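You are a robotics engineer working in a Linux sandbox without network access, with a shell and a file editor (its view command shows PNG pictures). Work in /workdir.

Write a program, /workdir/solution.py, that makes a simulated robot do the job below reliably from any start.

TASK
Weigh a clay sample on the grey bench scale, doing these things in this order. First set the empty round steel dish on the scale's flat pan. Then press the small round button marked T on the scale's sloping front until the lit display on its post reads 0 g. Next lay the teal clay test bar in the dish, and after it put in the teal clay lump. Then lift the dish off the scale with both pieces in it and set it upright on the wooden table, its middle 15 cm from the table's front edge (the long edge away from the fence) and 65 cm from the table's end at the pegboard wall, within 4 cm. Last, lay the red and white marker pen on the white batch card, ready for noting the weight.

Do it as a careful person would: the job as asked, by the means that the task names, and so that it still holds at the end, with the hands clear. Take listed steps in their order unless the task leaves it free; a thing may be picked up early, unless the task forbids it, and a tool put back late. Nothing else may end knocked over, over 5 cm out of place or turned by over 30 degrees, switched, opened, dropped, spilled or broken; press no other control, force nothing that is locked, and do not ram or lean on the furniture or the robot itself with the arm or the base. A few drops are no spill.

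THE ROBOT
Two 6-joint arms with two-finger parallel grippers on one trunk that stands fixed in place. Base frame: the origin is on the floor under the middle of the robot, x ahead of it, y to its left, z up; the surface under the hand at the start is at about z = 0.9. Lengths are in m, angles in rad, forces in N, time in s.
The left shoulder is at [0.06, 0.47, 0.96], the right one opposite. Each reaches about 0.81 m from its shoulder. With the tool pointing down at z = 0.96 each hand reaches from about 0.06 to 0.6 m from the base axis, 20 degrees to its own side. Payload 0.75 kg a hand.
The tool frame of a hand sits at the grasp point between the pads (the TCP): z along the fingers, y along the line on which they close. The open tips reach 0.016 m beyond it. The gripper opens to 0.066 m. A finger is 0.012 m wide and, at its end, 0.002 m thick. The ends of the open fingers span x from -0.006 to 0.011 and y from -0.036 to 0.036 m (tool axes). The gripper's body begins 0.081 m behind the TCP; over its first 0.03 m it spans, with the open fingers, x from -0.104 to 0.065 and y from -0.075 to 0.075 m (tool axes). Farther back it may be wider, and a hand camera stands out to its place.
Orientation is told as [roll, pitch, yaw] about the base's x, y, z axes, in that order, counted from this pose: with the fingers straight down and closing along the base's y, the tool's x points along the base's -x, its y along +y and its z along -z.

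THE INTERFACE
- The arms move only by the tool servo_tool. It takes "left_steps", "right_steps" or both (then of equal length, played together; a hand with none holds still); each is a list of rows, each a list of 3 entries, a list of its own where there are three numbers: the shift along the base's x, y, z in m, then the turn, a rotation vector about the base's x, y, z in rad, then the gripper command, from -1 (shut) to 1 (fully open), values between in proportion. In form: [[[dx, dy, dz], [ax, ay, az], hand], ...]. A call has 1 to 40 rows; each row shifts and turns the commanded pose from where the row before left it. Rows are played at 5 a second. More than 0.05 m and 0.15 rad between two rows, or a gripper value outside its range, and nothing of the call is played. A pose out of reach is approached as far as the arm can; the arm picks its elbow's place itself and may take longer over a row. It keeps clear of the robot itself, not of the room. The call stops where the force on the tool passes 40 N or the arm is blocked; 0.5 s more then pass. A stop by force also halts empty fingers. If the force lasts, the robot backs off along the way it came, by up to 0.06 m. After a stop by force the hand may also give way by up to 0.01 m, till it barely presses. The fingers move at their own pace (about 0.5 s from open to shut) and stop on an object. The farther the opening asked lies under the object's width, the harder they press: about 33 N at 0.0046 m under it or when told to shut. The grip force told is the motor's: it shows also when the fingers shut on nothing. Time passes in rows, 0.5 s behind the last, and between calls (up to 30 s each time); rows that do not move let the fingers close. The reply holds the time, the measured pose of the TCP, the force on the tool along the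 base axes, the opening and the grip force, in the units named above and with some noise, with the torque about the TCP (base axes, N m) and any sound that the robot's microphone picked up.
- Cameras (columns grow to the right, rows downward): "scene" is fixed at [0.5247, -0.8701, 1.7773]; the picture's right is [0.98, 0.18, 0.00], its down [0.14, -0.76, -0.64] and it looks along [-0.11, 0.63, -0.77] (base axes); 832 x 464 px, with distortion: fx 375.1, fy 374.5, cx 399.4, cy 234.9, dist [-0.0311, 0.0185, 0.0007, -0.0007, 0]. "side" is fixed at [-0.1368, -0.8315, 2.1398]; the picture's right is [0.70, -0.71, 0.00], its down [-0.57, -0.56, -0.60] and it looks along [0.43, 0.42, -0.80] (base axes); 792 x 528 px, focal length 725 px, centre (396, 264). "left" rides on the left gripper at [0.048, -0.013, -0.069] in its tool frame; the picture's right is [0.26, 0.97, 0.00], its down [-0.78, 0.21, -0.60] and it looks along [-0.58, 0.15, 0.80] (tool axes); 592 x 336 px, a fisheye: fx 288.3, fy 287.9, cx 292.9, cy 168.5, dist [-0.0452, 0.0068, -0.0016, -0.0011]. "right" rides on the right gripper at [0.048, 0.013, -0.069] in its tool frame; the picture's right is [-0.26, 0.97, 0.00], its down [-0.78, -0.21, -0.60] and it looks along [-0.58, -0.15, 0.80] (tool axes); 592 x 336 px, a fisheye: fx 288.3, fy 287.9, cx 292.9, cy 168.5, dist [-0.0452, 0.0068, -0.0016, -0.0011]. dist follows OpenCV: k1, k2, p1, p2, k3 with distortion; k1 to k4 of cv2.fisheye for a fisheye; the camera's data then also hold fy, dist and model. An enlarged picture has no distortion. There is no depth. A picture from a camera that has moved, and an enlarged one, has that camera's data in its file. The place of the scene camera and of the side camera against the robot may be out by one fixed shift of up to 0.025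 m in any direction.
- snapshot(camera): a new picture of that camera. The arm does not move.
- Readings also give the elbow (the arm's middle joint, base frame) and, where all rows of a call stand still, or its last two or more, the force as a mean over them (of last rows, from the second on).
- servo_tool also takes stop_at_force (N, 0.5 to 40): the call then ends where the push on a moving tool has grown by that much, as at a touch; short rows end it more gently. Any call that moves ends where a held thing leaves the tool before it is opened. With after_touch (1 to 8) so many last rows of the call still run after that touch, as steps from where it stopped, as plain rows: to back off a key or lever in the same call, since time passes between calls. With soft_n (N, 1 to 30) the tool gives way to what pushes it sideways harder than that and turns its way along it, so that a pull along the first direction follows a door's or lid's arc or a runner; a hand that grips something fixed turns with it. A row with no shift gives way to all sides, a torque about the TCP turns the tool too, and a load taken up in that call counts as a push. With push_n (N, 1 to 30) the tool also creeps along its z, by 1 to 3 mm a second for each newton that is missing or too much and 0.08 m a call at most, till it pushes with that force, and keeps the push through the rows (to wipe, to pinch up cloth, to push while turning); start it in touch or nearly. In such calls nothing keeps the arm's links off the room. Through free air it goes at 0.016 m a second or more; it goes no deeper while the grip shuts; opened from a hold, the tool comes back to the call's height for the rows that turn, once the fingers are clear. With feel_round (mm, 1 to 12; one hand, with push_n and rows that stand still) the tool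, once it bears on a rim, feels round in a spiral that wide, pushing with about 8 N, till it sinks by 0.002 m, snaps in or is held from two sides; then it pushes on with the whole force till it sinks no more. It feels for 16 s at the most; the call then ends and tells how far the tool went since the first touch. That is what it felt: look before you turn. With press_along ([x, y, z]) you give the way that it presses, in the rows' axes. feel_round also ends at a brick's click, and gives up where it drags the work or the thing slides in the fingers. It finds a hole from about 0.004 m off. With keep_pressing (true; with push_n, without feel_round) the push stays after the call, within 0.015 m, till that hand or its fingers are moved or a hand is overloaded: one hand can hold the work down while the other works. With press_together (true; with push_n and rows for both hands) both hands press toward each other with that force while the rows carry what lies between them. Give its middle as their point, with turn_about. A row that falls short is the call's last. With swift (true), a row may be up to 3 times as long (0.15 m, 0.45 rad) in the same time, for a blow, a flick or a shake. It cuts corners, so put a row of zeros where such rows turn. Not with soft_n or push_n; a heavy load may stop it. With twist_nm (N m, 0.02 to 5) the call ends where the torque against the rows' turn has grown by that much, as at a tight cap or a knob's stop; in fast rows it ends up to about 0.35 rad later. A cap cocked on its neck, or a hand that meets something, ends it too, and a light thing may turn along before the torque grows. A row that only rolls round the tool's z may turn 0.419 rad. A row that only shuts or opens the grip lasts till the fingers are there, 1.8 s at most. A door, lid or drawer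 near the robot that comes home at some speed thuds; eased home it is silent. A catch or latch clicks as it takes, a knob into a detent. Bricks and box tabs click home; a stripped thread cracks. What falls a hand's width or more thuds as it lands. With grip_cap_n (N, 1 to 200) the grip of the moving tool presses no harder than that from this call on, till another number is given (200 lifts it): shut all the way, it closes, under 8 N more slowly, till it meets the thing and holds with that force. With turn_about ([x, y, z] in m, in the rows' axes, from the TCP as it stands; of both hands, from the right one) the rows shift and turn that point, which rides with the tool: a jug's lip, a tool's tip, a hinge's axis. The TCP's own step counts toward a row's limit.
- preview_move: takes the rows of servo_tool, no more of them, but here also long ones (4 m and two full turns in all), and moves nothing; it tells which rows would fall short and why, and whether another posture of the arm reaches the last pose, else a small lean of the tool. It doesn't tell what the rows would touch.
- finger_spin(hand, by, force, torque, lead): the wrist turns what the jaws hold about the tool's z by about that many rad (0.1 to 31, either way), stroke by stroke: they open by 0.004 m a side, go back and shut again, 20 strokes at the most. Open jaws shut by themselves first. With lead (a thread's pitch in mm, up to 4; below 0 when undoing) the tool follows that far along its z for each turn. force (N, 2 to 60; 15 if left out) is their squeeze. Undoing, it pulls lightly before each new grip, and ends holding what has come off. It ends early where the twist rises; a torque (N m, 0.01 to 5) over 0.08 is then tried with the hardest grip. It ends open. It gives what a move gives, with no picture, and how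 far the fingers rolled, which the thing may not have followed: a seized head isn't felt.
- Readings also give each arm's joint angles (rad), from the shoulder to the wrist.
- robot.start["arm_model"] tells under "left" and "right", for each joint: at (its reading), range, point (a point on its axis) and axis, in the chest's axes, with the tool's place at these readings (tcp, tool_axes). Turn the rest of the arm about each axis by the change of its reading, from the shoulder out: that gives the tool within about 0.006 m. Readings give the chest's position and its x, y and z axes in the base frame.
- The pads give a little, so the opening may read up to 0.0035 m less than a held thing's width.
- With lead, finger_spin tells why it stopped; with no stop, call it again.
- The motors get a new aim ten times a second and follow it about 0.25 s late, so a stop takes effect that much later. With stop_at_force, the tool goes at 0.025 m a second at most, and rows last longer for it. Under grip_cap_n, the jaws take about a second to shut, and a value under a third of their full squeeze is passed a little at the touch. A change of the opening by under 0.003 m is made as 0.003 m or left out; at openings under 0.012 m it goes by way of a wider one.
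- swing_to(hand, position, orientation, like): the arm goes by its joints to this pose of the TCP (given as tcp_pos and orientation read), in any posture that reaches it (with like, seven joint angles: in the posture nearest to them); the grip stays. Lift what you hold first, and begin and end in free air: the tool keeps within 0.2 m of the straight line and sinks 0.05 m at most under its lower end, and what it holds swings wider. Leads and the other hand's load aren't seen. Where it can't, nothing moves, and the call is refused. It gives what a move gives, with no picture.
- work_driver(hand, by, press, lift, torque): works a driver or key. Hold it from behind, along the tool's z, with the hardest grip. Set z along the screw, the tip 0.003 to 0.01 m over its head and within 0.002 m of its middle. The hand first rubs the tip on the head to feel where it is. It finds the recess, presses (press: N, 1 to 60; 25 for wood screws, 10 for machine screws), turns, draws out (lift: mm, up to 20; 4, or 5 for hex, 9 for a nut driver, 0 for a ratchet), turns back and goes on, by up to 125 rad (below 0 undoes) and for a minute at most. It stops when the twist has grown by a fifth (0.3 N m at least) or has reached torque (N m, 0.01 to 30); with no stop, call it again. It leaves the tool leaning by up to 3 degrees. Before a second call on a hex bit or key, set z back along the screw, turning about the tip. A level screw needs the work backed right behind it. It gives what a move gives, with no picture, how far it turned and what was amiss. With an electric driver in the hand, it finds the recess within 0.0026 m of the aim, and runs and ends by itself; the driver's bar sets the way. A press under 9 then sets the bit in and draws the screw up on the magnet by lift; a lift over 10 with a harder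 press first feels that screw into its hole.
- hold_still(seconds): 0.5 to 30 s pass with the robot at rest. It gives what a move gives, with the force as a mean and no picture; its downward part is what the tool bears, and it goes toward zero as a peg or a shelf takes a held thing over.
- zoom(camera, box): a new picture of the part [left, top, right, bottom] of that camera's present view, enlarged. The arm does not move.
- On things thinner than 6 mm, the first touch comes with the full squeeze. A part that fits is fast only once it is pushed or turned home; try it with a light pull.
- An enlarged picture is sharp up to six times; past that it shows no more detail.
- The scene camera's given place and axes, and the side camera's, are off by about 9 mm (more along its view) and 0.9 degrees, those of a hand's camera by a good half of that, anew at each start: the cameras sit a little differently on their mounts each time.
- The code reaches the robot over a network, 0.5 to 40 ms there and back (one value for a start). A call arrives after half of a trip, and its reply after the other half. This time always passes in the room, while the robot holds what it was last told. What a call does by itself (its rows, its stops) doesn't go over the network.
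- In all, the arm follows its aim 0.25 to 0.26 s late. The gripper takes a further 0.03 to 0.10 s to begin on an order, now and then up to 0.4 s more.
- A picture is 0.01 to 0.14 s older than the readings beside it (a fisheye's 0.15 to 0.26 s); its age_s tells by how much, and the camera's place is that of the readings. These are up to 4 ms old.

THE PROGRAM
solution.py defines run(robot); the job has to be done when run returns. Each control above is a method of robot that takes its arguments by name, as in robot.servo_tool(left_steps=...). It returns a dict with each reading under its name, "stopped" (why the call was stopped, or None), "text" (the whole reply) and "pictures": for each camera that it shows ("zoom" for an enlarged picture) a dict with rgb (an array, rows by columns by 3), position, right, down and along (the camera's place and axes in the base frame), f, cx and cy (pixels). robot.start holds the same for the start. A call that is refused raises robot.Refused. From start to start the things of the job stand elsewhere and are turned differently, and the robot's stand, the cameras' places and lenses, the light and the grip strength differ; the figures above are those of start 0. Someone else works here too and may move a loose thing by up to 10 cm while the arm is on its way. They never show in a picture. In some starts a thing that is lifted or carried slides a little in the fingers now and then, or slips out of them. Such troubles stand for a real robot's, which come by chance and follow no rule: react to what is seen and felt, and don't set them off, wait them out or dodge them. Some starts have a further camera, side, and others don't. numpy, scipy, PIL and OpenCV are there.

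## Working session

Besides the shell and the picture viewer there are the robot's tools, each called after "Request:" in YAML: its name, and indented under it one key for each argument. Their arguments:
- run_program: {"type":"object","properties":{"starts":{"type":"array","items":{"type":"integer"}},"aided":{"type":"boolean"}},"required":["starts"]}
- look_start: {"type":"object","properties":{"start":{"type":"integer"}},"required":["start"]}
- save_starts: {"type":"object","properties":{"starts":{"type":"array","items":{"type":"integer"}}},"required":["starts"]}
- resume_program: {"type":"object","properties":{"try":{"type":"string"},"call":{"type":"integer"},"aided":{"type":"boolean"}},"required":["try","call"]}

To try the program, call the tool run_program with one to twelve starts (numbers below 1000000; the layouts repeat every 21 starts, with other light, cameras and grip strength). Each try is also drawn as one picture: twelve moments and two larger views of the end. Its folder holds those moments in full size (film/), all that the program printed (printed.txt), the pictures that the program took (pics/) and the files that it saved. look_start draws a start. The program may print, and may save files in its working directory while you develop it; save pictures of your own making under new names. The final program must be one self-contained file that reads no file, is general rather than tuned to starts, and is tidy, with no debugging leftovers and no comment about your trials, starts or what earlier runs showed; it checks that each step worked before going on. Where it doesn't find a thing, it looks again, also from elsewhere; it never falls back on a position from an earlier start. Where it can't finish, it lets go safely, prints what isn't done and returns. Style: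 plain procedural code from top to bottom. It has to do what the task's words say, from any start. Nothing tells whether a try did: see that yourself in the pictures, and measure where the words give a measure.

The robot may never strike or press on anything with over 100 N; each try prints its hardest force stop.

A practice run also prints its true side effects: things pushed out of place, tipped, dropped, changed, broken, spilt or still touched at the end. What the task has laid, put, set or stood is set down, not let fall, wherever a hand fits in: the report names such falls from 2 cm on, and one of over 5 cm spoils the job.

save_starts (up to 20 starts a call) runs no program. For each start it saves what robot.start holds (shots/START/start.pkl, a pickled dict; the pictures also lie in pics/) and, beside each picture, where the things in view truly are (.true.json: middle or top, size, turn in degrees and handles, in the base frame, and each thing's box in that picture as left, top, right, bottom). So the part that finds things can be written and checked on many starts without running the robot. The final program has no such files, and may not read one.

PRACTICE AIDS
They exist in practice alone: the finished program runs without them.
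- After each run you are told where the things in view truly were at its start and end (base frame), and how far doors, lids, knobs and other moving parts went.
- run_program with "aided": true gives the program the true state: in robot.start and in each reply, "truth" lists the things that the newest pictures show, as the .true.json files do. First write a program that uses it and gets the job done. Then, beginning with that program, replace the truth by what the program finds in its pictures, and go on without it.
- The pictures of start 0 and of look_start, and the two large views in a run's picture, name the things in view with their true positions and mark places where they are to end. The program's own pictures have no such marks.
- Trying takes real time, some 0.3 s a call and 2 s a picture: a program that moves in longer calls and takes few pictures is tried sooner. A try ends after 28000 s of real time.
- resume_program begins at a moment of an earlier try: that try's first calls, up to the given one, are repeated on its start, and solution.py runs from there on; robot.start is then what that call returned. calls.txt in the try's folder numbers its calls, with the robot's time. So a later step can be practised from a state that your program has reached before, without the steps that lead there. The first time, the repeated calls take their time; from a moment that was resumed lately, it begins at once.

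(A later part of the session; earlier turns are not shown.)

```bash
cd /workdir/runs; cut -c1-210 019_start0/notes.txt
```

```text
  4   15s first_look (from 0) (True, array([ 0.4624, -0.2484, -0.0029]))
  5   20s travel (from 4) True off mm [1.  0.5 2.1] deg [ 0.4  0.4 -0. ] force [ 9.2  1.1 10.5]
  6   23s travel (from 5) True off mm [-1.3  1.5 -0.7] deg [0.1 0.1 0.2] force [ -7.5  11.2 -10.2]
  9   29s travel (from 8) True off mm [ 1.6  0.  -0.6] deg [ 0.7 -0.2 -0.3] force [-11.2  16.2 -10.6]
 12   34s travel (from 11) True off mm [-5.7  0.6 -6.3] deg [ 0.6  1.  -0.1] force [-17.6  11.   -5.6]
 16   43s travel (from 14) True off mm [ 1.6  0.5 13.7] deg [ 1.6  5.  -1.4] force [17.  -9.2  3.6]
 19   50s travel (from 18) True off mm [-4.8  5.5 12.2] deg [ 1.9 -1.  -0.7] force [-13.7  17.1  -8.9]
 22   55s travel (from 21) True off mm [  4.9  -4.9 -12.5] deg [0.7 1.9 0.7] force [ 14.  -17.6   5.8]
 25   62s travel (from 24) True off mm [-1.6 -1.3  1.5] deg [4.3 1.2 0.1] force [ 10.7 -20.1   8.5]
 28   67s travel (from 27) True off mm [ 3.5  2.5 14.9] deg [-1.6 -0.9  1.1] force [10.9 -1.8  7.1]
 29   69s travel (from 28) True off mm [-3.9  0.8 -0.8] deg [ 0.2 -0.1  0.5] force [-12.    5.  -10.8]
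 32   75s travel (from 31) True off mm [ 1.8 -0.3 -2.2] deg [-0.4  1.2  0.3] force [-18.3   7.6 -10.6]
 35   80s travel (from 34) True off mm [-2.5 -2.5 -4.3] deg [ 0.6  0.7 -0.6] force [-20.2   4.9  -5.8]
 39   90s travel (from 37) True off mm [ 0.7 -3.8 13.1] deg [4.  3.5 1.4] force [13.9 -8.3  3.5]
 42   95s travel (from 41) True off mm [-7.7  2.4 11.2] deg [-2.2  0.9  0.8] force [-21.4   2.4  -8.3]
 45  100s travel (from 44) True off mm [ 7.  -2.3 -9.7] deg [ 1.2  1.7 -0.7] force [22.7 -3.4  7.9]
 48  108s travel (from 47) True off mm [1.6 4.2 1.7] deg [-0.4  3.9  0.1] force [22.2 -2.5  8.9]
 51  113s travel (from 50) True off mm [-2.  -3.  14.5] deg [ 1.4 -0.7 -1.3] force [10.   1.3  8.1]
 55  217s find (from 55) dish [0.5314 0.0825 0.9   ] err mm [-3.6  5.5] TRUE [0.535, 0.077, 0.921] yaw -141.0 tilt 0
 55  221s find (from 55) bar [ 0.6041 -0.514   0.9125  0.8838] err mm [2.1 5. ] yaw -2 TRUE [0.602, -0.519, 0.912] yaw 53.0 tilt 0
 55  224s find (from 55) lump [ 0.366  -0.6033  0.914   1.2627] err mm [4.  4.7] yaw 13 TRUE [0.362, -0.608, 0.909] yaw -121.0 tilt 22
 55  233s find (from 55) pen [ 0.5547 -0.615   0.909   2.9034] err mm [3.7 5. ] yaw 0 TRUE [0.551, -0.62, 0.909] yaw 166.0 tilt 0
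 55  236s find (from 55) card [ 0.6969 -0.525   0.901   1.4557] err mm [3.9 7. ] yaw 0 TRUE [0.693, -0.532, 0.901] yaw 83.0 tilt 0
 55  237s look_round (from 0) scale [ 0.4796 -0.2535  0.0029] front 0.2660000000000002 end 0.6900000000000012 clutter [[ 0.756  -0.704   0.0525  0.085 ]]
 55  261s choose_move (from 55) dish right tilt 33 roll 0 tcp [0.0013 0.0704 0.0335] stretch 0.586/0.401 from [0.5314 0.0825 0.9    1.8326 0.    ] to [ 0.4796 -0.2535  1.005   1.309   0.    ]
 56  280s set_fingers (from 55) 0.030 -> 0.0300 force 0.0
 57  286s travel (from 56) True off mm [-0.4 -2.8 -8.2] deg [-0.7  1.1  0. ] force [-20.9 -25.4  -5.7]
 59  288s find (from 59) dish [0.531  0.0822 0.9   ] err mm [-4.   5.2] TRUE [0.535, 0.077, 0.921] yaw -141.0 tilt 0
 63  292s settle (from 59) None off mm [-0.4  0.6  3.7] deg [ 0.4 -0.3  0. ] force [20.1 22.4  3.2]
 66  296s settle (from 64) None off mm [-0.2 -1.1 -0.7] deg [-0.   0.2  0. ] force [-18.5 -20.6  -1.7]
 67  297s set_fingers (from 66) 0.000 -> 0.0040 force 33.3
 70  303s STOPPED stopped in row 3 (right hand): the force on the tool passed its limit at 40 N (the readings are from after the stop); the commanded pose is now the measured one
 70  303s settle (from 68) stopped in row 3 (right hand): the force on the tool passed its limit at 40 N (the readings are from after the stop); the commanded pose is now the measured one off mm [  1.    0.  -1
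 71  305s set_fingers (from 70) 0.000 -> 0.0040 force 32.3
 73  307s STOPPED stopped in row 3 (right hand): the force on the tool passed its limit at 40 N (the readings are from after the stop); the commanded pose is now the measured one
 74  309s set_fingers (from 73) 0.000 -> 0.0040 force 32.4
 76  312s STOPPED stopped in row 3 (right hand): the force on the tool passed its limit at 40 N (the readings are from after the stop); the commanded pose is now the measured one
 77  313s set_fingers (from 76) 0.000 -> 0.0040 force 33.6
 78  316s STOPPED stopped in row 6 (right hand): the force on the tool passed its limit at 40 N (the readings are from after the stop); the commanded pose is now the measured one
 78  316s travel (from 70) False off mm [ 41.7 276.8 -99.8] deg [-2.2  3.9 27. ] force [-11.2 -13.9  -6.5]
 79  317s set_fingers (from 78) 0.000 -> 0.0040 force 33.6
 80  318s travel (from 79) True off mm [-2.2 -1.4  5.2] deg [ 0.6 -0.1 -0.2] force [-23.5 -27.5 -13.1]
 82  321s settle (from 80) None off mm [-0.4  0.4  0.1] deg [ 0.  -0.2  0.2] force [-2.1 -2.  -0.4]
 83  326s press_on (from 82) None way [ 0.26  0.06 -0.96] push 5 tcp [0.462  0.0677 0.9343] force [-6.6 -4.2  6. ] width 0.0040
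 84  332s press_on (from 83) None way [ 0.26  0.06 -0.96] push 5 tcp [0.4626 0.0687 0.9341] force [-15.3 -13.6   5.8] width 0.0040
 84  332s set_down (from 80) True z over 0.0006
 85  333s set_fingers (from 84) 0.026 -> 0.0260 force 0.1
 88  337s settle (from 86) None off mm [-0.2  0.6  2. ] deg [ 0.   0.2 -0.2] force [15.1 18.4  0.7]
 89  338s set_fingers (from 88) 0.066 -> 0.0660 force 0.0
 91  340s find (from 91) dish [0.5297 0.0868 0.9   ] err mm [-4.3  3.8] TRUE [0.534, 0.083, 0.921] yaw -139.0 tilt 0
 91  359s choose_move (from 91) dish right tilt 33 roll 0 tcp [0.0013 0.0704 0.0335] stretch 0.588/0.401 from [0.5297 0.0868 0.9    1.8326 0.    ] to [ 0.4796 -0.2535  1.005   1.309   0.    ]
 92  373s set_fingers (from 91) 0.030 -> 0.0300 force 0.1
 94  375s travel (from 92) True off mm [-2.6 -1.2 19.7] deg [ 1.2 -1.2 -0.1] force [-17.1 -22.6 -10. ]
 96  377s find (from 96) dish [0.53   0.0871 0.9   ] err mm [-4.   4.1] TRUE [0.534, 0.083, 0.921] yaw -139.0 tilt 0
 99  385s settle (from 96) None off mm [0.3 0.2 0.7] deg [-0.  -0.1  0.1] force [-22.1 -25.5  -7.9]
101  390s settle (from 100) None off mm [-0.3 -1.3 -0.5] deg [-0.   0.2 -0.2] force [1.9 3.2 5.7]
102  394s set_fingers (from 101) 0.000 -> 0.0000 force 25.8
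103  396s set_fingers (from 102) 0.030 -> 0.0300 force 0.1
105  404s settle (from 104) None off mm [ 0.5  1.5 -1.4] deg [-0.3  0.1 -0.1] force [12.8 13.6  4.7]
106  414s travel (from 105) True off mm [ 2.9  2.3 20.3] deg [-1.5 -0.8  1.2] force [9.8 2.5 8.7]
107  425s travel (from 106) True off mm [-2.2  2.7 -8.3] deg [ 1.2  0.9 -0. ] force [-16.2  10.8  -4.4]
109  429s find (from 109) dish [0.604  0.0309 0.9   ] err mm [-4.   5.9] TRUE [0.608, 0.025, 0.921] yaw -141.0 tilt 0
109  447s choose_move (from 109) dish right tilt 40 roll 0 tcp [0.0012 0.0702 0.0333] stretch 0.583/0.380 from [0.604  0.0309 0.9    1.5708 0.    ] to [ 0.4796 -0.2535  1.005   1.309   0.    ]
110  491s travel (from 109) True off mm [ 5.7 -2.3  5.4] deg [-1.   1.5 -0.3] force [ 9.6 -1.5  6.8]
112  504s travel (from 110) True off mm [-2.8  2.5  5.1] deg [ 0.7 -0.9  0.4] force [-9.9 -8.3 -0.4]
114  507s find (from 114) dish [0.594  0.0143 0.9   ] err mm [-14.  -10.7] TRUE [0.608, 0.025, 0.921] yaw -141.0 tilt 0
118  520s settle (from 114) None off mm [-0.  -0.6  1.4] deg [ 0.1 -0.1  0.1] force [23.3 21.6  3.5]
122  532s settle (from 119) None off mm [ 1.1 -0.7 -0.8] deg [-0.3  0.   0.1] force [-19.1 -17.6  -0.1]
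123  533s set_fingers (from 122) 0.000 -> 0.0040 force 32.6
126  537s settle (from 124) None off mm [0.6 2.4 3.1] deg [ 0.4 -0.2 -0. ] force [18.8 16.6 -1.5]
129  547s travel (from 126) True off mm [-7.9 -5.4  9.7] deg [ 0.5 -1.  -0.2] force [0.7 0.9 4.6]
131  551s settle (from 129) None off mm [ 0.4 -1.  -1.1] deg [ 0.2 -0.1 -0.1] force [-1.7 -0.7  1. ]
132  560s press_on (from 131) None way [ 0.25 -0.04 -0.97] push 5 tcp [ 0.4105 -0.2317  1.0435] force [-2.9  0.4  8.7] width 0.0040
133  567s press_on (from 132) None way [ 0.25 -0.04 -0.97] push 5 tcp [ 0.4108 -0.2313  1.0419] force [-1.8  1.9  6.9] width 0.0040
133  567s set_down (from 129) True z over 0.0036
134  568s set_fingers (from 133) 0.026 -> 0.0260 force 0.1
136  574s settle (from 135) None off mm [0.2 0.2 0.3] deg [-0.4 -0.1  0.1] force [ 1.  -1.4 -7.3]
137  575s set_fingers (from 136) 0.066 -> 0.0660 force 0.0
139  578s find (from 139) dish [ 0.481  -0.2445  1.005 ] err mm [-3.   2.5] TRUE [0.484, -0.247, 1.026] yaw -164.0 tilt 0
142  625s travel (from 139) True off mm [-3.7 -2.2  4.4] deg [ 0.2 -0.9  0. ] force [0.4 4.  6.8]
144  628s find_button (from 144) [ 0.3139 -0.316   0.9655]
145  629s set_fingers (from 144) 0.000 -> 0.0000 force 24.5
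146  632s settle (from 145) None off mm [0.4 0.2 1.6] deg [ 0.  -0.2  0.1] force [-0.8  3.1  6.5]
147  634s settle (from 146) None off mm [-0.3  0.5  0.1] deg [ 0.2 -0.1  0.3] force [-0.7  0.9  7.1]
148  643s !! heard click
148  643s press_on (from 147) None way [ 0.51  0.   -0.86] push 4 tcp [ 0.3086 -0.3128  0.9772] force [-4.8  2.1 14.3] width 0.0000
150  648s settle (from 148) None off mm [ 0.3 -0.1 -0.1] deg [0.2 0.2 0. ] force [ 1.3  0.5 -7.8]
151  650s set_fingers (from 150) 0.066 -> 0.0658 force 0.0
153  657s travel (from 151) True off mm [-1.8  0.8  1.4] deg [ 0.3 -0.4 -0.5] force [-12.1  -6.  -11.2]
155  660s display_reads_zero (from 155) True
155  667s choose_move (from 155) bar right tilt 15 roll 0 tcp [0.0014 0.     0.009 ] stretch 0.541/0.540 from [ 0.6041 -0.514   0.9125  0.8838  0.    ] to [ 0.492  -0.2445  1.031   7.854   0.    ]
156  678s set_fingers (from 155) 0.050 -> 0.0498 force 0.1
159  688s travel (from 156) True off mm [-2.2 -0.9 -1.3] deg [ 0.4  0.2 -0.2] force [ 4.8 -2.6  7.3]
161  691s find (from 161) bar [ 0.6016 -0.5157  0.9125  0.9186] err mm [-0.4  3.3] yaw -0 TRUE [0.602, -0.519, 0.912] yaw 53.0 tilt 0
162  693s settle (from 161) None off mm [0.9 0.2 0.8] deg [-0.1  0.2 -0.1] force [ 3.6 -0.9  6.8]
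164  698s settle (from 163) None off mm [-0.2  0.6 -1. ] deg [-0.1 -0.1  0.2] force [ 4.9 -1.3  6.9]
165  701s set_fingers (from 164) 0.000 -> 0.0297 force 13.0
168  709s settle (from 166) None off mm [ 2.  -0.6  5.3] deg [-0.2 -0.7 -0. ] force [26.9 -4.8  2.7]
171  726s travel (from 168) True off mm [-11.6  -1.9   5. ] deg [ 0.4 -0.4 -0.1] force [-21.2  -7.7 -13.9]
175  732s find (from 175) dish [ 0.485  -0.2437  1.005 ] err mm [1.  3.3] TRUE [0.484, -0.247, 1.026] yaw -164.0 tilt 0
175  732s has_moved (from 171) ('dish', False)
179  741s settle (from 175) None off mm [ 0.2 -1.  -1.6] deg [-0.1  0.5 -0.1] force [-15.7  -5.6  -7.6]
180  751s press_on (from 179) None way [-0.    0.03 -1.  ] push 2 tcp [ 0.4958 -0.2423  1.0397] force [21.1  7.2  9.6] width 0.0297
181  761s press_on (from 180) None way [-0.    0.03 -1.  ] push 2 tcp [ 0.4956 -0.2422  1.0395] force [15.   4.5  7.9] width 0.0297
181  761s set_down (from 175) True z over -0.0005
182  763s set_fingers (from 181) 0.040 -> 0.0398 force 0.1
183  765s settle (from 183) None off mm [-2.9 -1.1  5.5] deg [ 0.1 -0.7  0.3] force [-23.9  -9.8 -15.1]
184  766s set_fingers (from 183) 0.066 -> 0.0658 force 0.1
186  770s find (from 186) bar [ 0.4961 -0.2302  1.031   1.5314] err mm [ 1.1 15.8] yaw -1 TRUE [0.495, -0.246, 1.031] yaw 89.0 tilt 0
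186  770s choose_move (from 186) lump right tilt 0 roll 1 tcp [-0.003 -0.     0.005] stretch 0.370/0.534 from [ 0.366  -0.6033  0.914   1.2627  0.    ] to [ 0.4491 -0.2359  1.0325  2.8798  0.    ]
188  783s travel (from 186) True off mm [-5.8 -0.6  4.3] deg [0.5 3.  0.8] force [15.  -5.4  2.9]
190  786s find (from 190) lump [ 0.3673 -0.601   0.914   1.3203] err mm [5.3 7. ] yaw 17 TRUE [0.362, -0.608, 0.909] yaw -121.0 tilt 22
192  790s settle (from 190) None off mm [-0.  -0.5  1.7] deg [-0.5 -0.7 -0.6] force [ 5.5 -3.8  5.1]
194  794s settle (from 193) None off mm [-0.3  0.6  0.1] deg [-0.   0.1  0.4] force [ 0.8 -0.3  5.5]
195  798s set_fingers (from 194) 0.000 -> 0.0357 force 16.0
197  806s settle (from 196) None off mm [0.6 0.  0.9] deg [ 0.2  0.4 -0.2] force [ 1.6 -0.7 -6.2]
199  816s STOPPED stopped in row 1 (right hand): the held thing left the tool; the commanded pose is now the measured one
199  816s !! heard thud
200  817s set_fingers (from 199) 0.000 -> 0.0000 force 0.0
200  817s travel (from 197) False off mm [-80.2 -50.   67.4] deg [ 1.8 -0.2 -0.2] force [2.3 2.2 4.2]
201  819s set_fingers (from 200) 0.010 -> 0.0100 force 0.2
202  823s !! right hand out of reach, approached as far as the arm can row 11 (row 11: joint 5 at its end (1 is at the shoulder); short by 0.004 m and 0.0 rad)
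203  825s !! right hand out of reach, approached as far as the arm can row 3 (row 3: joint 5 at its end (1 is at the shoulder); short by 0.005 m and 0.0 rad)
204  826s !! right hand out of reach, approached as far as the arm can row 2 (row 2: joint 5 at its end (1 is at the shoulder); short by 0.003 m and 0.0 rad)
204  827s settle (from 202) None off mm [ -1.3  -0.5 -11.1] deg [ 0.3 -0.6  0.2] force [-14.6  -8.  -19.9]
205  828s set_fingers (from 204) 0.066 -> 0.0660 force 0.0
207  831s find (from 207) lump None  TRUE [0.388, -0.235, 1.014] yaw -138.0 tilt 22
208  836s travel (from 207) True off mm [ 5.9  0.3 -3.4] deg [-1.2  1.  -0.6] force [11.4  4.8 18.9]
210  839s find (from 210) lump [ 0.387  -0.2304  1.019   1.1264] err mm [-1.   4.6] yaw 23 TRUE [0.388, -0.235, 1.014] yaw -138.0 tilt 22
210  839s choose_move (from 210) lump NONE
211  843s travel (from 210) True off mm [-7.4 -3.4  6.4] deg [ 0.6 -1.  -0.4] force [-0.6 -0.4  3.2]
213  847s find (from 213) lump [ 0.39   -0.2293  1.019   0.9306] err mm [2.  5.7] yaw 11 TRUE [0.388, -0.235, 1.014] yaw -138.0 tilt 22
213  847s choose_move (from 213) lump NONE
214  849s travel (from 213) True off mm [ 0.5  0.5 -4.9] deg [-0.1  0.4 -0.1] force [-17.6  -7.4 -13.8]
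216  852s find (from 216) lump [ 0.3915 -0.2299  1.019   0.919 ] err mm [3.5 5.1] yaw 11 TRUE [0.388, -0.235, 1.014] yaw -138.0 tilt 22
216  852s choose_move (from 216) lump NONE
217  854s travel (from 216) True off mm [-0.7  0.8  0.2] deg [-0.1  0.2  0.3] force [-19.   -6.3 -15.4]
219  857s find (from 219) lump [ 0.3914 -0.2293  1.019   0.9478] err mm [3.4 5.7] yaw 12 TRUE [0.388, -0.235, 1.014] yaw -138.0 tilt 22
219  857s choose_move (from 219) lump NONE
220  858s travel (from 219) True off mm [0.8 0.9 0.7] deg [ 0.1 -0.1 -0. ] force [7.6 3.5 9.5]
222  861s find (from 222) lump [ 0.3906 -0.2293  1.019   1.0918] err mm [2.6 5.7] yaw 21 TRUE [0.388, -0.235, 1.014] yaw -138.0 tilt 22
222  861s choose_move (from 222) lump NONE
223  863s travel (from 222) True off mm [ 1.6  0.6 -1.3] deg [-0.1  0.3  0. ] force [10.4  4.3 10.7]
225  865s find (from 225) lump [ 0.3914 -0.2293  1.019   0.9728] err mm [3.4 5.7] yaw 14 TRUE [0.388, -0.235, 1.014] yaw -138.0 tilt 22
225  865s choose_move (from 225) lump NONE
226  868s travel (from 225) True off mm [ 0.5  0.7 -2.8] deg [-0.1  0.5 -0.1] force [10.2  4.4  8.3]
228  871s find (from 228) lump [ 0.3915 -0.2293  1.019   0.9709] err mm [3.5 5.7] yaw 14 TRUE [0.388, -0.235, 1.014] yaw -138.0 tilt 22
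229  878s travel (from 228) True off mm [-0.2 -0.5  9. ] deg [1.5 1.1 0.7] force [9.4 1.5 8.3]
```

View /workdir/runs/019_start0/film.png

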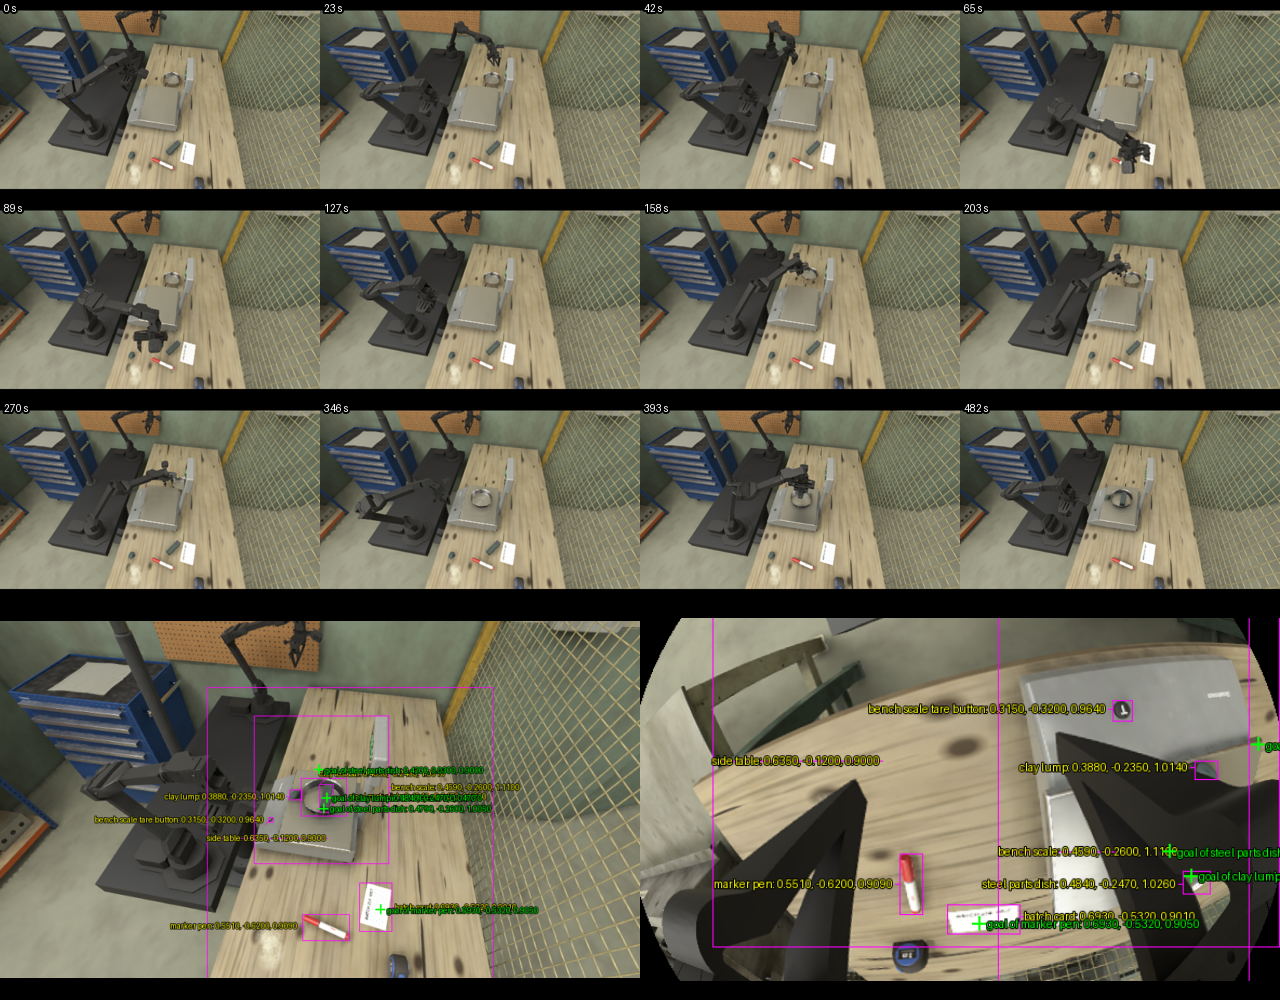

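```bash
cd /workdir/runs; f(){ sed -e 's/stopped in row \([0-9]*\) (\([a-z]*\) hand): the force on the tool passed its limit at \([0-9]*\) N (the readings are from after the stop); the commanded pose is now the measured one/F\3@\1/' -e 's/ TRUE.*//' -e 's/ \+/ /g' $1/notes.txt | cut -c1-170; }; f 019_start8 | awk '$1>=55' | grep -v 'settle.*None\|set_fingers.*force 0\.[0-9]'
```

```text
 55 189s find (from 55) dish [0.553 0.264 0.9 ] err mm [ 7. -5.]
 55 194s find (from 55) bar [ 0.519 -0.303 0.9125 1.5141] err mm [-1. -7.] yaw -3
 55 197s find (from 55) lump [ 0.4587 -0.3011 0.914 -0.2342] err mm [ 0.7 -8.1] yaw 13
 55 205s find (from 55) pen [ 0.558 -0.435 0.909 4.7432] err mm [-1. -6.] yaw -1
 55 210s find (from 55) card [ 0.6761 -0.3444 0.901 1.2566] err mm [ 0.1 -7.4] yaw -1
 55 211s look_round (from 0) scale [ 0.5118 -0.067 -0.0182] front 0.23000000000000015 end 0.9840000000000014 clutter [[ 0.772 -0.51 0.0357 0.085 ]]
 55 231s choose_move (from 55) dish left tilt 24 roll 0 tcp [0.0038 0.0698 0.0316] stretch 0.418/0.573 from [0.553 0.264 0.9 1.5708 0. ] to [ 0.4723 -0.0413 1.005 1.0472 
 57 251s travel (from 56) True off mm [-2.6 1.6 -1.1] deg [ 0.9 0.3 -0. ] force [-2.9 2.3 3.5]
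 59 253s find (from 59) dish [0.5518 0.2652 0.9 ] err mm [ 5.8 -3.8]
 64 259s set_fingers (from 63) 0.000 -> 0.0023 force 32.7
 69 271s travel (from 66) True off mm [-3.6 0. 0.6] deg [0.1 0.3 0.1] force [ 2.7 -5.1 6.6]
 73 281s press_on (from 72) None way [ 0.19 -0.12 -0.97] push 5 tcp [ 0.4133 -0.0017 1.0335] force [ 14.7 -18.7 10.9] width 0.0023
 74 289s press_on (from 73) None way [ 0.19 -0.12 -0.97] push 5 tcp [ 0.4144 -0.0025 1.0331] force [ 12.7 -16. 11.6] width 0.0023
 74 289s set_down (from 69) True z over -0.0035
 79 299s find (from 79) dish [ 0.4721 -0.0434 1.005 ] err mm [ 4.1 -5.4]
 80 322s travel (from 79) True off mm [ 3.6 -1.3 6. ] deg [-1.1 0.9 0.1] force [ 9.9 -0.4 7.7]
 82 330s travel (from 80) True off mm [-0.6 4.1 4.4] deg [ 0.5 -0.2 0.7] force [-0.7 1.1 6.4]
 84 333s find_button (from 84) [ 0.3456 -0.131 0.966 ]
 85 334s set_fingers (from 84) 0.000 -> 0.0000 force 26.1
 88 349s !! heard click
 88 349s press_on (from 87) None way [ 0.51 -0.01 -0.86] push 4 tcp [ 0.3395 -0.1277 0.9772] force [-2.6 -0.7 10. ] width 0.0000
 93 365s travel (from 91) True off mm [-0.6 0.9 10.1] deg [-0.4 0.3 -2.3] force [-13.6 -10.3 -11.7]
 95 369s display_reads_zero (from 95) True
 95 372s choose_move (from 95) bar right tilt 27 roll 0 tcp [-0.0118 0. 0.0094] stretch 0.479/0.574 from [ 0.519 -0.303 0.9125 1.5141 0. ] to [ 0.4827 -0.0462 1.031 7.592
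 98 386s travel (from 96) True off mm [-1.3 -3.1 0. ] deg [0.2 0.4 0. ] force [ 2.7 -0.8 6. ]
100 389s find (from 100) bar [ 0.5187 -0.3051 0.9125 1.5141] err mm [-1.3 -9.1] yaw -3
105 402s set_fingers (from 104) 0.000 -> 0.0296 force 12.6
111 438s travel (from 107) True off mm [-0.7 1.6 -4.1] deg [0.1 0.3 0.1] force [-20.8 -16.7 -12.1]
115 445s find (from 115) dish [ 0.4707 -0.046 1.005 ] err mm [ 2.7 -8. ]
115 445s has_moved (from 111) ('dish', False)
120 463s press_on (from 119) None way [-0.05 0.01 -1. ] push 2 tcp [ 0.4801 -0.0571 1.039 ] force [22.4 18.2 8. ] width 0.0296
121 474s press_on (from 120) None way [-0.05 0.01 -1. ] push 2 tcp [ 0.4792 -0.0574 1.0389] force [19.8 15.7 11.1] width 0.0296
121 474s set_down (from 115) True z over -0.0015
127 487s find (from 127) bar [ 0.4828 -0.0397 1.031 1.3114] err mm [ 2.8 -2.7] yaw -2
127 487s choose_move (from 127) lump right tilt 27 roll 1 tcp [-0.0041 -0. 0.0042] stretch 0.530/0.572 from [ 0.4587 -0.3011 0.914 2.9074 0. ] to [ 0.4391 -0.0434 1.0325 
130 498s travel (from 127) True off mm [-5.4 -3.1 16. ] deg [ 0.2 -1.6 -0.3] force [1.4 1.4 5.4]
132 502s find (from 132) lump [ 0.4575 -0.2976 0.914 -0.0672] err mm [-0.5 -4.6] yaw 22
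136 513s STOPPED F40@4
136 513s settle (from 134) F40@4 off mm [ 3.5 3.4 14.4] deg [ 1.9 -2.1 -0. ] force [ 1.5 -0.7 1.7]
140 524s travel (from 138) True off mm [-7.4 -3.1 8.9] deg [-0.1 -1. -0.1] force [-16.3 -3.8 -6.1]
142 527s find (from 142) lump [ 0.4567 -0.2976 0.914 0. ] err mm [-1.3 -4.6] yaw 26
142 528s choose_move (from 142) lump right tilt 15 roll 0 tcp [0.0019 0. 0.0065] stretch 0.413/0.586 from [ 0.4567 -0.2976 0.914 0.2618 0. ] to [ 0.4344 -0.0534 1.0325 0.
145 537s travel (from 142) True off mm [-4.2 -1.5 14.3] deg [ 0.7 -1.8 0.4] force [1.3 0. 5.5]
147 539s find (from 147) lump [ 0.4527 -0.2981 0.914 -0.0096] err mm [-5.3 -5.1] yaw 25
152 552s STOPPED F41@3
152 552s settle (from 149) F41@3 off mm [ 2.7 2.4 11.4] deg [ 1. -1.5 0.6] force [-0.2 -0.8 0.7]
157 569s travel (from 154) True off mm [-2.4 -0.9 4.1] deg [ 0.1 -0.5 -0.2] force [1.5 0.7 5.9]
159 571s find (from 159) lump [ 0.4576 -0.2963 0.914 -0.039 ] err mm [-0.4 -3.3] yaw 24
159 572s choose_move (from 159) lump right tilt 15 roll 0 tcp [0.0019 0. 0.0065] stretch 0.415/0.586 from [ 0.4576 -0.2963 0.914 0.2228 0. ] to [ 0.4344 -0.0534 1.0325 0.
162 583s travel (from 159) True off mm [-0.2 -0.3 0.8] deg [-0.2 0.2 0.5] force [ 1.1 -0.5 6.3]
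164 586s find (from 164) lump [ 0.4546 -0.2973 0.914 0.1843] err mm [-3.4 -4.3] yaw 37
170 600s STOPPED F45@3
170 600s settle (from 167) F45@3 off mm [ 4.1 -0.2 11.5] deg [ 0.7 -1.6 0.9] force [-0.9 0. -0.4]
175 616s travel (from 172) True off mm [-5.1 -1.8 11. ] deg [ 0.4 -0.9 -0.2] force [0.6 0.1 5.8]
177 619s find (from 177) lump [ 0.4573 -0.297 0.914 -0.0787] err mm [-0.7 -4. ] yaw 21
177 619s choose_move (from 177) lump right tilt 15 roll 0 tcp [0.0019 0. 0.0065] stretch 0.414/0.586 from [ 0.4573 -0.297 0.914 0.1831 0. ] to [ 0.4344 -0.0534 1.0325 0.2
180 630s travel (from 177) True off mm [ 0.4 -0. 0.6] deg [-0.1 0.2 0.3] force [ 1. -0.5 5.2]
182 633s find (from 182) lump [ 0.4553 -0.2986 0.914 0. ] err mm [-2.7 -5.6] yaw 26
187 645s STOPPED F40@3
187 645s settle (from 184) F40@3 off mm [ 4.1 -1. 11.4] deg [ 0.9 -1.7 0.3] force [-0.6 -0.9 -0.3]
192 662s travel (from 189) True off mm [-5.1 -2.1 13.2] deg [ 0.6 -1.4 -0.5] force [-0.4 1.2 5.6]
194 664s find (from 194) lump [ 0.4564 -0.2974 0.914 -0.1958] err mm [-1.6 -4.4] yaw 15
194 664s choose_move (from 194) lump right tilt 27 roll 1 tcp [-0.0041 -0. 0.0042] stretch 0.531/0.572 from [ 0.4564 -0.2974 0.914 2.9458 0. ] to [ 0.4391 -0.0434 1.0325 
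197 674s travel (from 194) True off mm [-0.6 0.5 2.8] deg [ 0.2 -0.1 -0. ] force [1.9 1.1 5.5]
199 678s find (from 199) lump [ 0.4573 -0.297 0.914 0. ] err mm [-0.7 -4. ] yaw 26
203 688s STOPPED F40@4
203 688s settle (from 201) F40@4 off mm [ 3.9 0.8 14.2] deg [ 1.8 -2. 0.7] force [ 0.3 -1.1 0.5]
207 698s travel (from 205) True off mm [-7.9 -3.7 8.5] deg [-0. -1.1 0.1] force [-15.9 -4.6 -6.6]
209 701s find (from 209) lump [ 0.4564 -0.2981 0.914 0. ] err mm [-1.6 -5.1] yaw 26
209 702s choose_move (from 209) lump right tilt 15 roll 0 tcp [0.0019 0. 0.0065] stretch 0.413/0.586 from [ 0.4564 -0.2981 0.914 0.2618 0. ] to [ 0.4344 -0.0534 1.0325 0.
212 710s travel (from 209) True off mm [-2.9 -2.4 15.1] deg [ 0.8 -1.8 0.5] force [0.6 0.3 5.7]
214 713s find (from 214) lump [ 0.4534 -0.2981 0.914 -0.0096] err mm [-4.6 -5.1] yaw 25
224 741s travel (from 221) True off mm [-5.1 -1.5 13.7] deg [ 0.5 -1.6 0. ] force [0.5 0.3 4.8]
226 744s find (from 226) lump [ 0.457 -0.2963 0.914 -0.1658] err mm [-1. -3.3] yaw 17
226 744s choose_move (from 226) lump right tilt 27 roll 1 tcp [-0.0041 -0. 0.0042] stretch 0.520/0.572 from [ 0.457 -0.2963 0.914 2.714 0. ] to [ 0.4391 -0.0434 1.0325 0.
228 752s travel (from 226) True off mm [-7.8 -2.2 9.7] deg [ 1.8 -0.3 -0.5] force [-19.3 -4.7 -3.6]
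230 755s find (from 230) lump [ 0.458 -0.2977 0.914 -0.0614] err mm [-0. -4.7] yaw 22
235 765s set_fingers (from 234) 0.000 -> 0.0355 force 16.2
239 786s !! right hand out of reach, approached as far as the arm can row 35 (row 35: joint 5 at its end (1 is at the shoulder); short by 0.007 m and 0.087 rad)
240 788s !! right hand out of reach, approached as far as the arm can row 2 (row 2: joint 5 at its end (1 is at the shoulder); short by 0.005 m and 0.035 rad)
241 793s travel (from 237) True off mm [ 1.3 2.7 -19.4] deg [-1.3 2.1 0.2] force [ 7.6 10.7 0.8]
245 800s find (from 245) dish [ 0.4693 -0.0449 1.005 ] err mm [ 1.3 -6.9]
245 800s has_moved (from 241) ('dish', False)
248 814s press_on (from 247) None way [ 0.01 -0.01 -1. ] push 2 tcp [ 0.433 -0.0451 1.0375] force [14.5 23.4 9.6] width 0.0347
249 824s press_on (from 248) None way [ 0.01 -0.01 -1. ] push 2 tcp [ 0.4333 -0.0456 1.0376] force [13.7 20.5 8.5] width 0.0347
249 824s set_down (from 245) True z over 0.0010
255 837s find (from 255) lump [ 0.436 -0.0445 1.0325 0.304 ] err mm [ 4. -5.5] yaw 21
255 839s choose_move (from 255) dish left tilt 24 roll 1 tcp [-0.0038 0.0698 0.0316] stretch 0.575/0.308 from [ 0.4721 -0.0434 1.005 0.2618 0. ] to [0.38 0.334 0.9 1.5708
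256 853s travel (from 255) True off mm [ 4.5 -2.4 8. ] deg [-0.8 1.9 -0. ] force [10.3 0.2 7.4]
258 862s travel (from 257) True off mm [ 0.4 2.4 -6.8] deg [0.9 1.5 0.2] force [-17.2 21.1 -11.9]
260 865s find (from 260) dish [ 0.4733 -0.0434 1.005 ] err mm [ 5.3 -5.4]
267 880s set_fingers (from 266) 0.000 -> 0.0023 force 33.0
271 889s STOPPED F40@3
272 890s set_fingers (from 271) 0.000 -> 0.0023 force 33.3
273 892s STOPPED F40@6
274 893s set_fingers (from 273) 0.000 -> 0.0023 force 33.1
276 899s STOPPED F40@8
276 899s travel (from 269) False off mm [ 148.3 -259.5 116.3] deg [ 0.9 2.4 -62.6] force [ 6.9 -8.9 5.7]
277 900s set_fingers (from 276) 0.000 -> 0.0023 force 33.3
278 903s travel (from 277) True off mm [ 1. 3.5 -1.4] deg [0.3 0.5 0.5] force [-19.5 23.5 -18.1]
282 916s press_on (from 281) None way [ 0.07 -0.21 -0.97] push 5 tcp [0.4503 0.0256 1.0349] force [ 14.5 -17.7 5.7] width 0.0023
283 924s press_on (from 282) None way [ 0.07 -0.21 -0.97] push 5 tcp [0.4513 0.0244 1.0342] force [ 11.2 -15.1 13. ] width 0.0023
283 924s set_down (from 278) True z over -0.0024
289 938s find (from 289) dish [ 0.4784 -0.0402 1.005 ] err mm [ 4.4 -4.2]
289 938s find (from 289) bar [ 0.486 -0.0506 1.031 1.4217] err mm [ 1. -17.6] yaw -1
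289 938s find (from 289) lump [ 0.4428 -0.0384 1.0325 0.32 ] err mm [ 5.8 -0.4] yaw 18
289 941s choose_move (from 289) dish left tilt 24 roll 1 tcp [-0.0038 0.0698 0.0316] stretch 0.580/0.308 from [ 0.4784 -0.0402 1.005 0.5236 0. ] to [0.38 0.334 0.9 1.5708
292 951s travel (from 290) True off mm [2.2 2.2 2. ] deg [ 0.2 -0.1 -0.2] force [-6.7 12.3 -6.1]
294 954s find (from 294) dish [ 0.4789 -0.0406 1.005 ] err mm [ 4.9 -4.6]
303 971s set_fingers (from 302) 0.000 -> 0.0039 force 33.3
305 977s STOPPED F40@5
306 978s set_fingers (from 305) 0.000 -> 0.0043 force 32.4
308 983s STOPPED F40@5
309 984s set_fingers (from 308) 0.000 -> 0.0043 force 33.3
311 989s STOPPED F40@6
311 989s travel (from 304) False off mm [ 123.2 -269.9 119.6] deg [ 0.9 2.6 -53. ] force [ 4.7 -6.4 2.7]
312 990s set_fingers (from 311) 0.000 -> 0.0043 force 32.6
313 992s travel (from 312) True off mm [-1. 5. -1.6] deg [1. 0.6 0.4] force [-13.8 19. -14. ]
318 1005s press_on (from 317) None way [ 0.15 -0.21 -0.96] push 5 tcp [0.4409 0.0176 1.0376] force [ 12.8 -19.9 9.6] width 0.0039
319 1013s press_on (from 318) None way [ 0.15 -0.21 -0.96] push 5 tcp [0.4419 0.0171 1.0374] force [ 10.8 -15.7 13.5] width 0.0039
319 1013s set_down (from 313) True z over 0.0008
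324 1023s find (from 324) dish [ 0.4841 -0.0408 1.005 ] err mm [ 5.1 -4.8]
324 1023s find (from 324) bar [ 0.4924 -0.0498 1.031 1.4661] err mm [ 3.4 -17.8] yaw -1
324 1023s find (from 324) lump [ 0.4475 -0.0409 1.0325 0.256 ] err mm [ 5.5 -0.9] yaw 12
324 1026s choose_move (from 324) dish left tilt 24 roll 1 tcp [-0.0038 0.0698 0.0316] stretch 0.584/0.308 from [ 0.4841 -0.0408 1.005 0.5236 0. ] to [0.38 0.334 0.9 1.570
326 1033s travel (from 325) True off mm [ 1.5 -3.2 -11.8] deg [0.6 0.5 0.2] force [ 1.3 -1.6 -2.3]
328 1036s find (from 328) dish [ 0.4837 -0.0408 1.005 ] err mm [ 4.7 -4.8]
335 1049s set_fingers (from 334) 0.000 -> 0.0039 force 33.1
338 1056s STOPPED F40@3
338 1056s settle (from 336) F40@3 off mm [ 1.2 -2.9 -11.1] deg [ 0.6 0.8 -0.2] force [ 4.7 -7.4 3. ]
339 1057s set_fingers (from 338) 0.000 -> 0.0039 force 33.1
341 1066s travel (from 338) True off mm [-5.2 6.9 31.5] deg [ 2.2 -2.6 -0.6] force [ 8.7 -10.9 -0.7]
346 1078s press_on (from 345) None way [ 0.27 0. -0.96] push 5 tcp [0.3102 0.3275 0.9435] force [-0.3 -1.9 3. ] width 0.0039
347 1084s press_on (from 346) None way [ 0.27 0. -0.96] push 5 tcp [0.3138 0.3273 0.9333] force [-1.7 -2.5 7.2] width 0.0039
348 1090s press_on (from 347) None way [ 0.27 0. -0.96] push 5 tcp [0.314 0.3275 0.933 ] force [-3.1 -2.7 7.2] width 0.0039
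348 1090s set_down (from 341) True z over 0.0014
354 1099s find (from 354) dish [0.3839 0.3341 0.9 ] err mm [ 5.9 -2.9]
354 1099s find (from 354) bar [0.395 0.3364 0.926 2.5421] err mm [ 16. -10.6] yaw -1
354 1099s find (from 354) lump [ 0.3699 0.3 0.9275 -1.28 ] err mm [ 3.9 -3. ] yaw 40
354 1100s choose_move (from 354) pen right tilt 36 roll 1 tcp [-0.0071 -0. 0.0071] stretch 0.523/0.562 from [ 0.558 -0.435 0.909 7.8848 0. ] to [ 0.6761 -0.3444 0.911 7.2
355 1107s travel (from 354) True off mm [ 3.6 -1.9 2.4] deg [ 1.6 0.4 -0.1] force [ 2.3 -1.1 -9.7]
357 1113s travel (from 356) True off mm [-3.7 0.5 -4. ] deg [-0.7 1.2 0.3] force [-18.9 2.6 -2.4]
359 1118s find (from 359) pen None 
361 1128s travel (from 360) True off mm [ 4. -2. -20.3] deg [ 0.6 2.8 -0.1] force [ 2.5 -1.6 -5.7]
363 1136s find (from 363) pen None 
364 1150s travel (from 363) True off mm [5. 1.3 5. ] deg [2.9 0.8 0.1] force [ 3.4 0.3 -7.3]
366 1160s find (from 366) pen [ 0.4811 -0.452 0.909 4.4635] err mm [-2.9 -4. ] yaw -0
366 1161s choose_move (from 366) pen right tilt 36 roll 1 tcp [-0.0071 -0. 0.0071] stretch 0.421/0.562 from [ 0.4811 -0.452 0.909 7.6051 0. ] to [ 0.6761 -0.3444 0.911 7.
368 1184s travel (from 367) True off mm [-6.3 0.7 3.5] deg [-2.1 1.7 1.6] force [16. -3.3 0.5]
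370 1192s find (from 370) pen [ 0.4806 -0.4515 0.909 4.4566] err mm [-3.4 -3.5] yaw -1
377 1226s set_fingers (from 376) 0.000 -> 0.0156 force 23.2
380 1241s travel (from 379) True off mm [ 0.9 -1.2 11.3] deg [-1.7 -1.6 -0. ] force [-27.2 -2.4 -6.8]
384 1248s find (from 384) card [ 0.6756 -0.3428 0.901 1.2566] err mm [-0.4 -5.8] yaw -1
384 1248s has_moved (from 380) ('card', False)
389 1267s press_on (from 388) None way [-0. -0. -1.] push 2 tcp [ 0.6727 -0.3505 0.9218] force [-3.9 -0.2 4.2] width 0.0156
390 1277s press_on (from 389) None way [-0. -0. -1.] push 2 tcp [ 0.6742 -0.3503 0.9194] force [0.3 0.1 6.4] width 0.0156
391 1288s press_on (from 390) None way [-0. -0. -1.] push 2 tcp [ 0.6742 -0.3503 0.9194] force [-0.5 0.8 7.1] width 0.0156
391 1288s set_down (from 384) True z over 0.0013
398 1304s find (from 398) pen [ 0.6757 -0.3431 0.909 4.16 ] err mm [-1.3 -5.1] yaw 0
399 1314s travel (from 398) True off mm [ 3.9 0.9 30.2] deg [2. 3.2 1. ] force [10.9 -0.2 8.2]
403 1321s find (from 403) dish [0.3883 0.3323 0.9 ] err mm [10.3 -4.7]
403 1322s find (from 403) pen [ 0.6771 -0.3414 0.909 4.1341] err mm [ 0.1 -3.4] yaw -1
403 1322s find (from 403) card [ 0.6756 -0.3424 0.901 1.2566] err mm [-0.4 -5.4] yaw -1
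```

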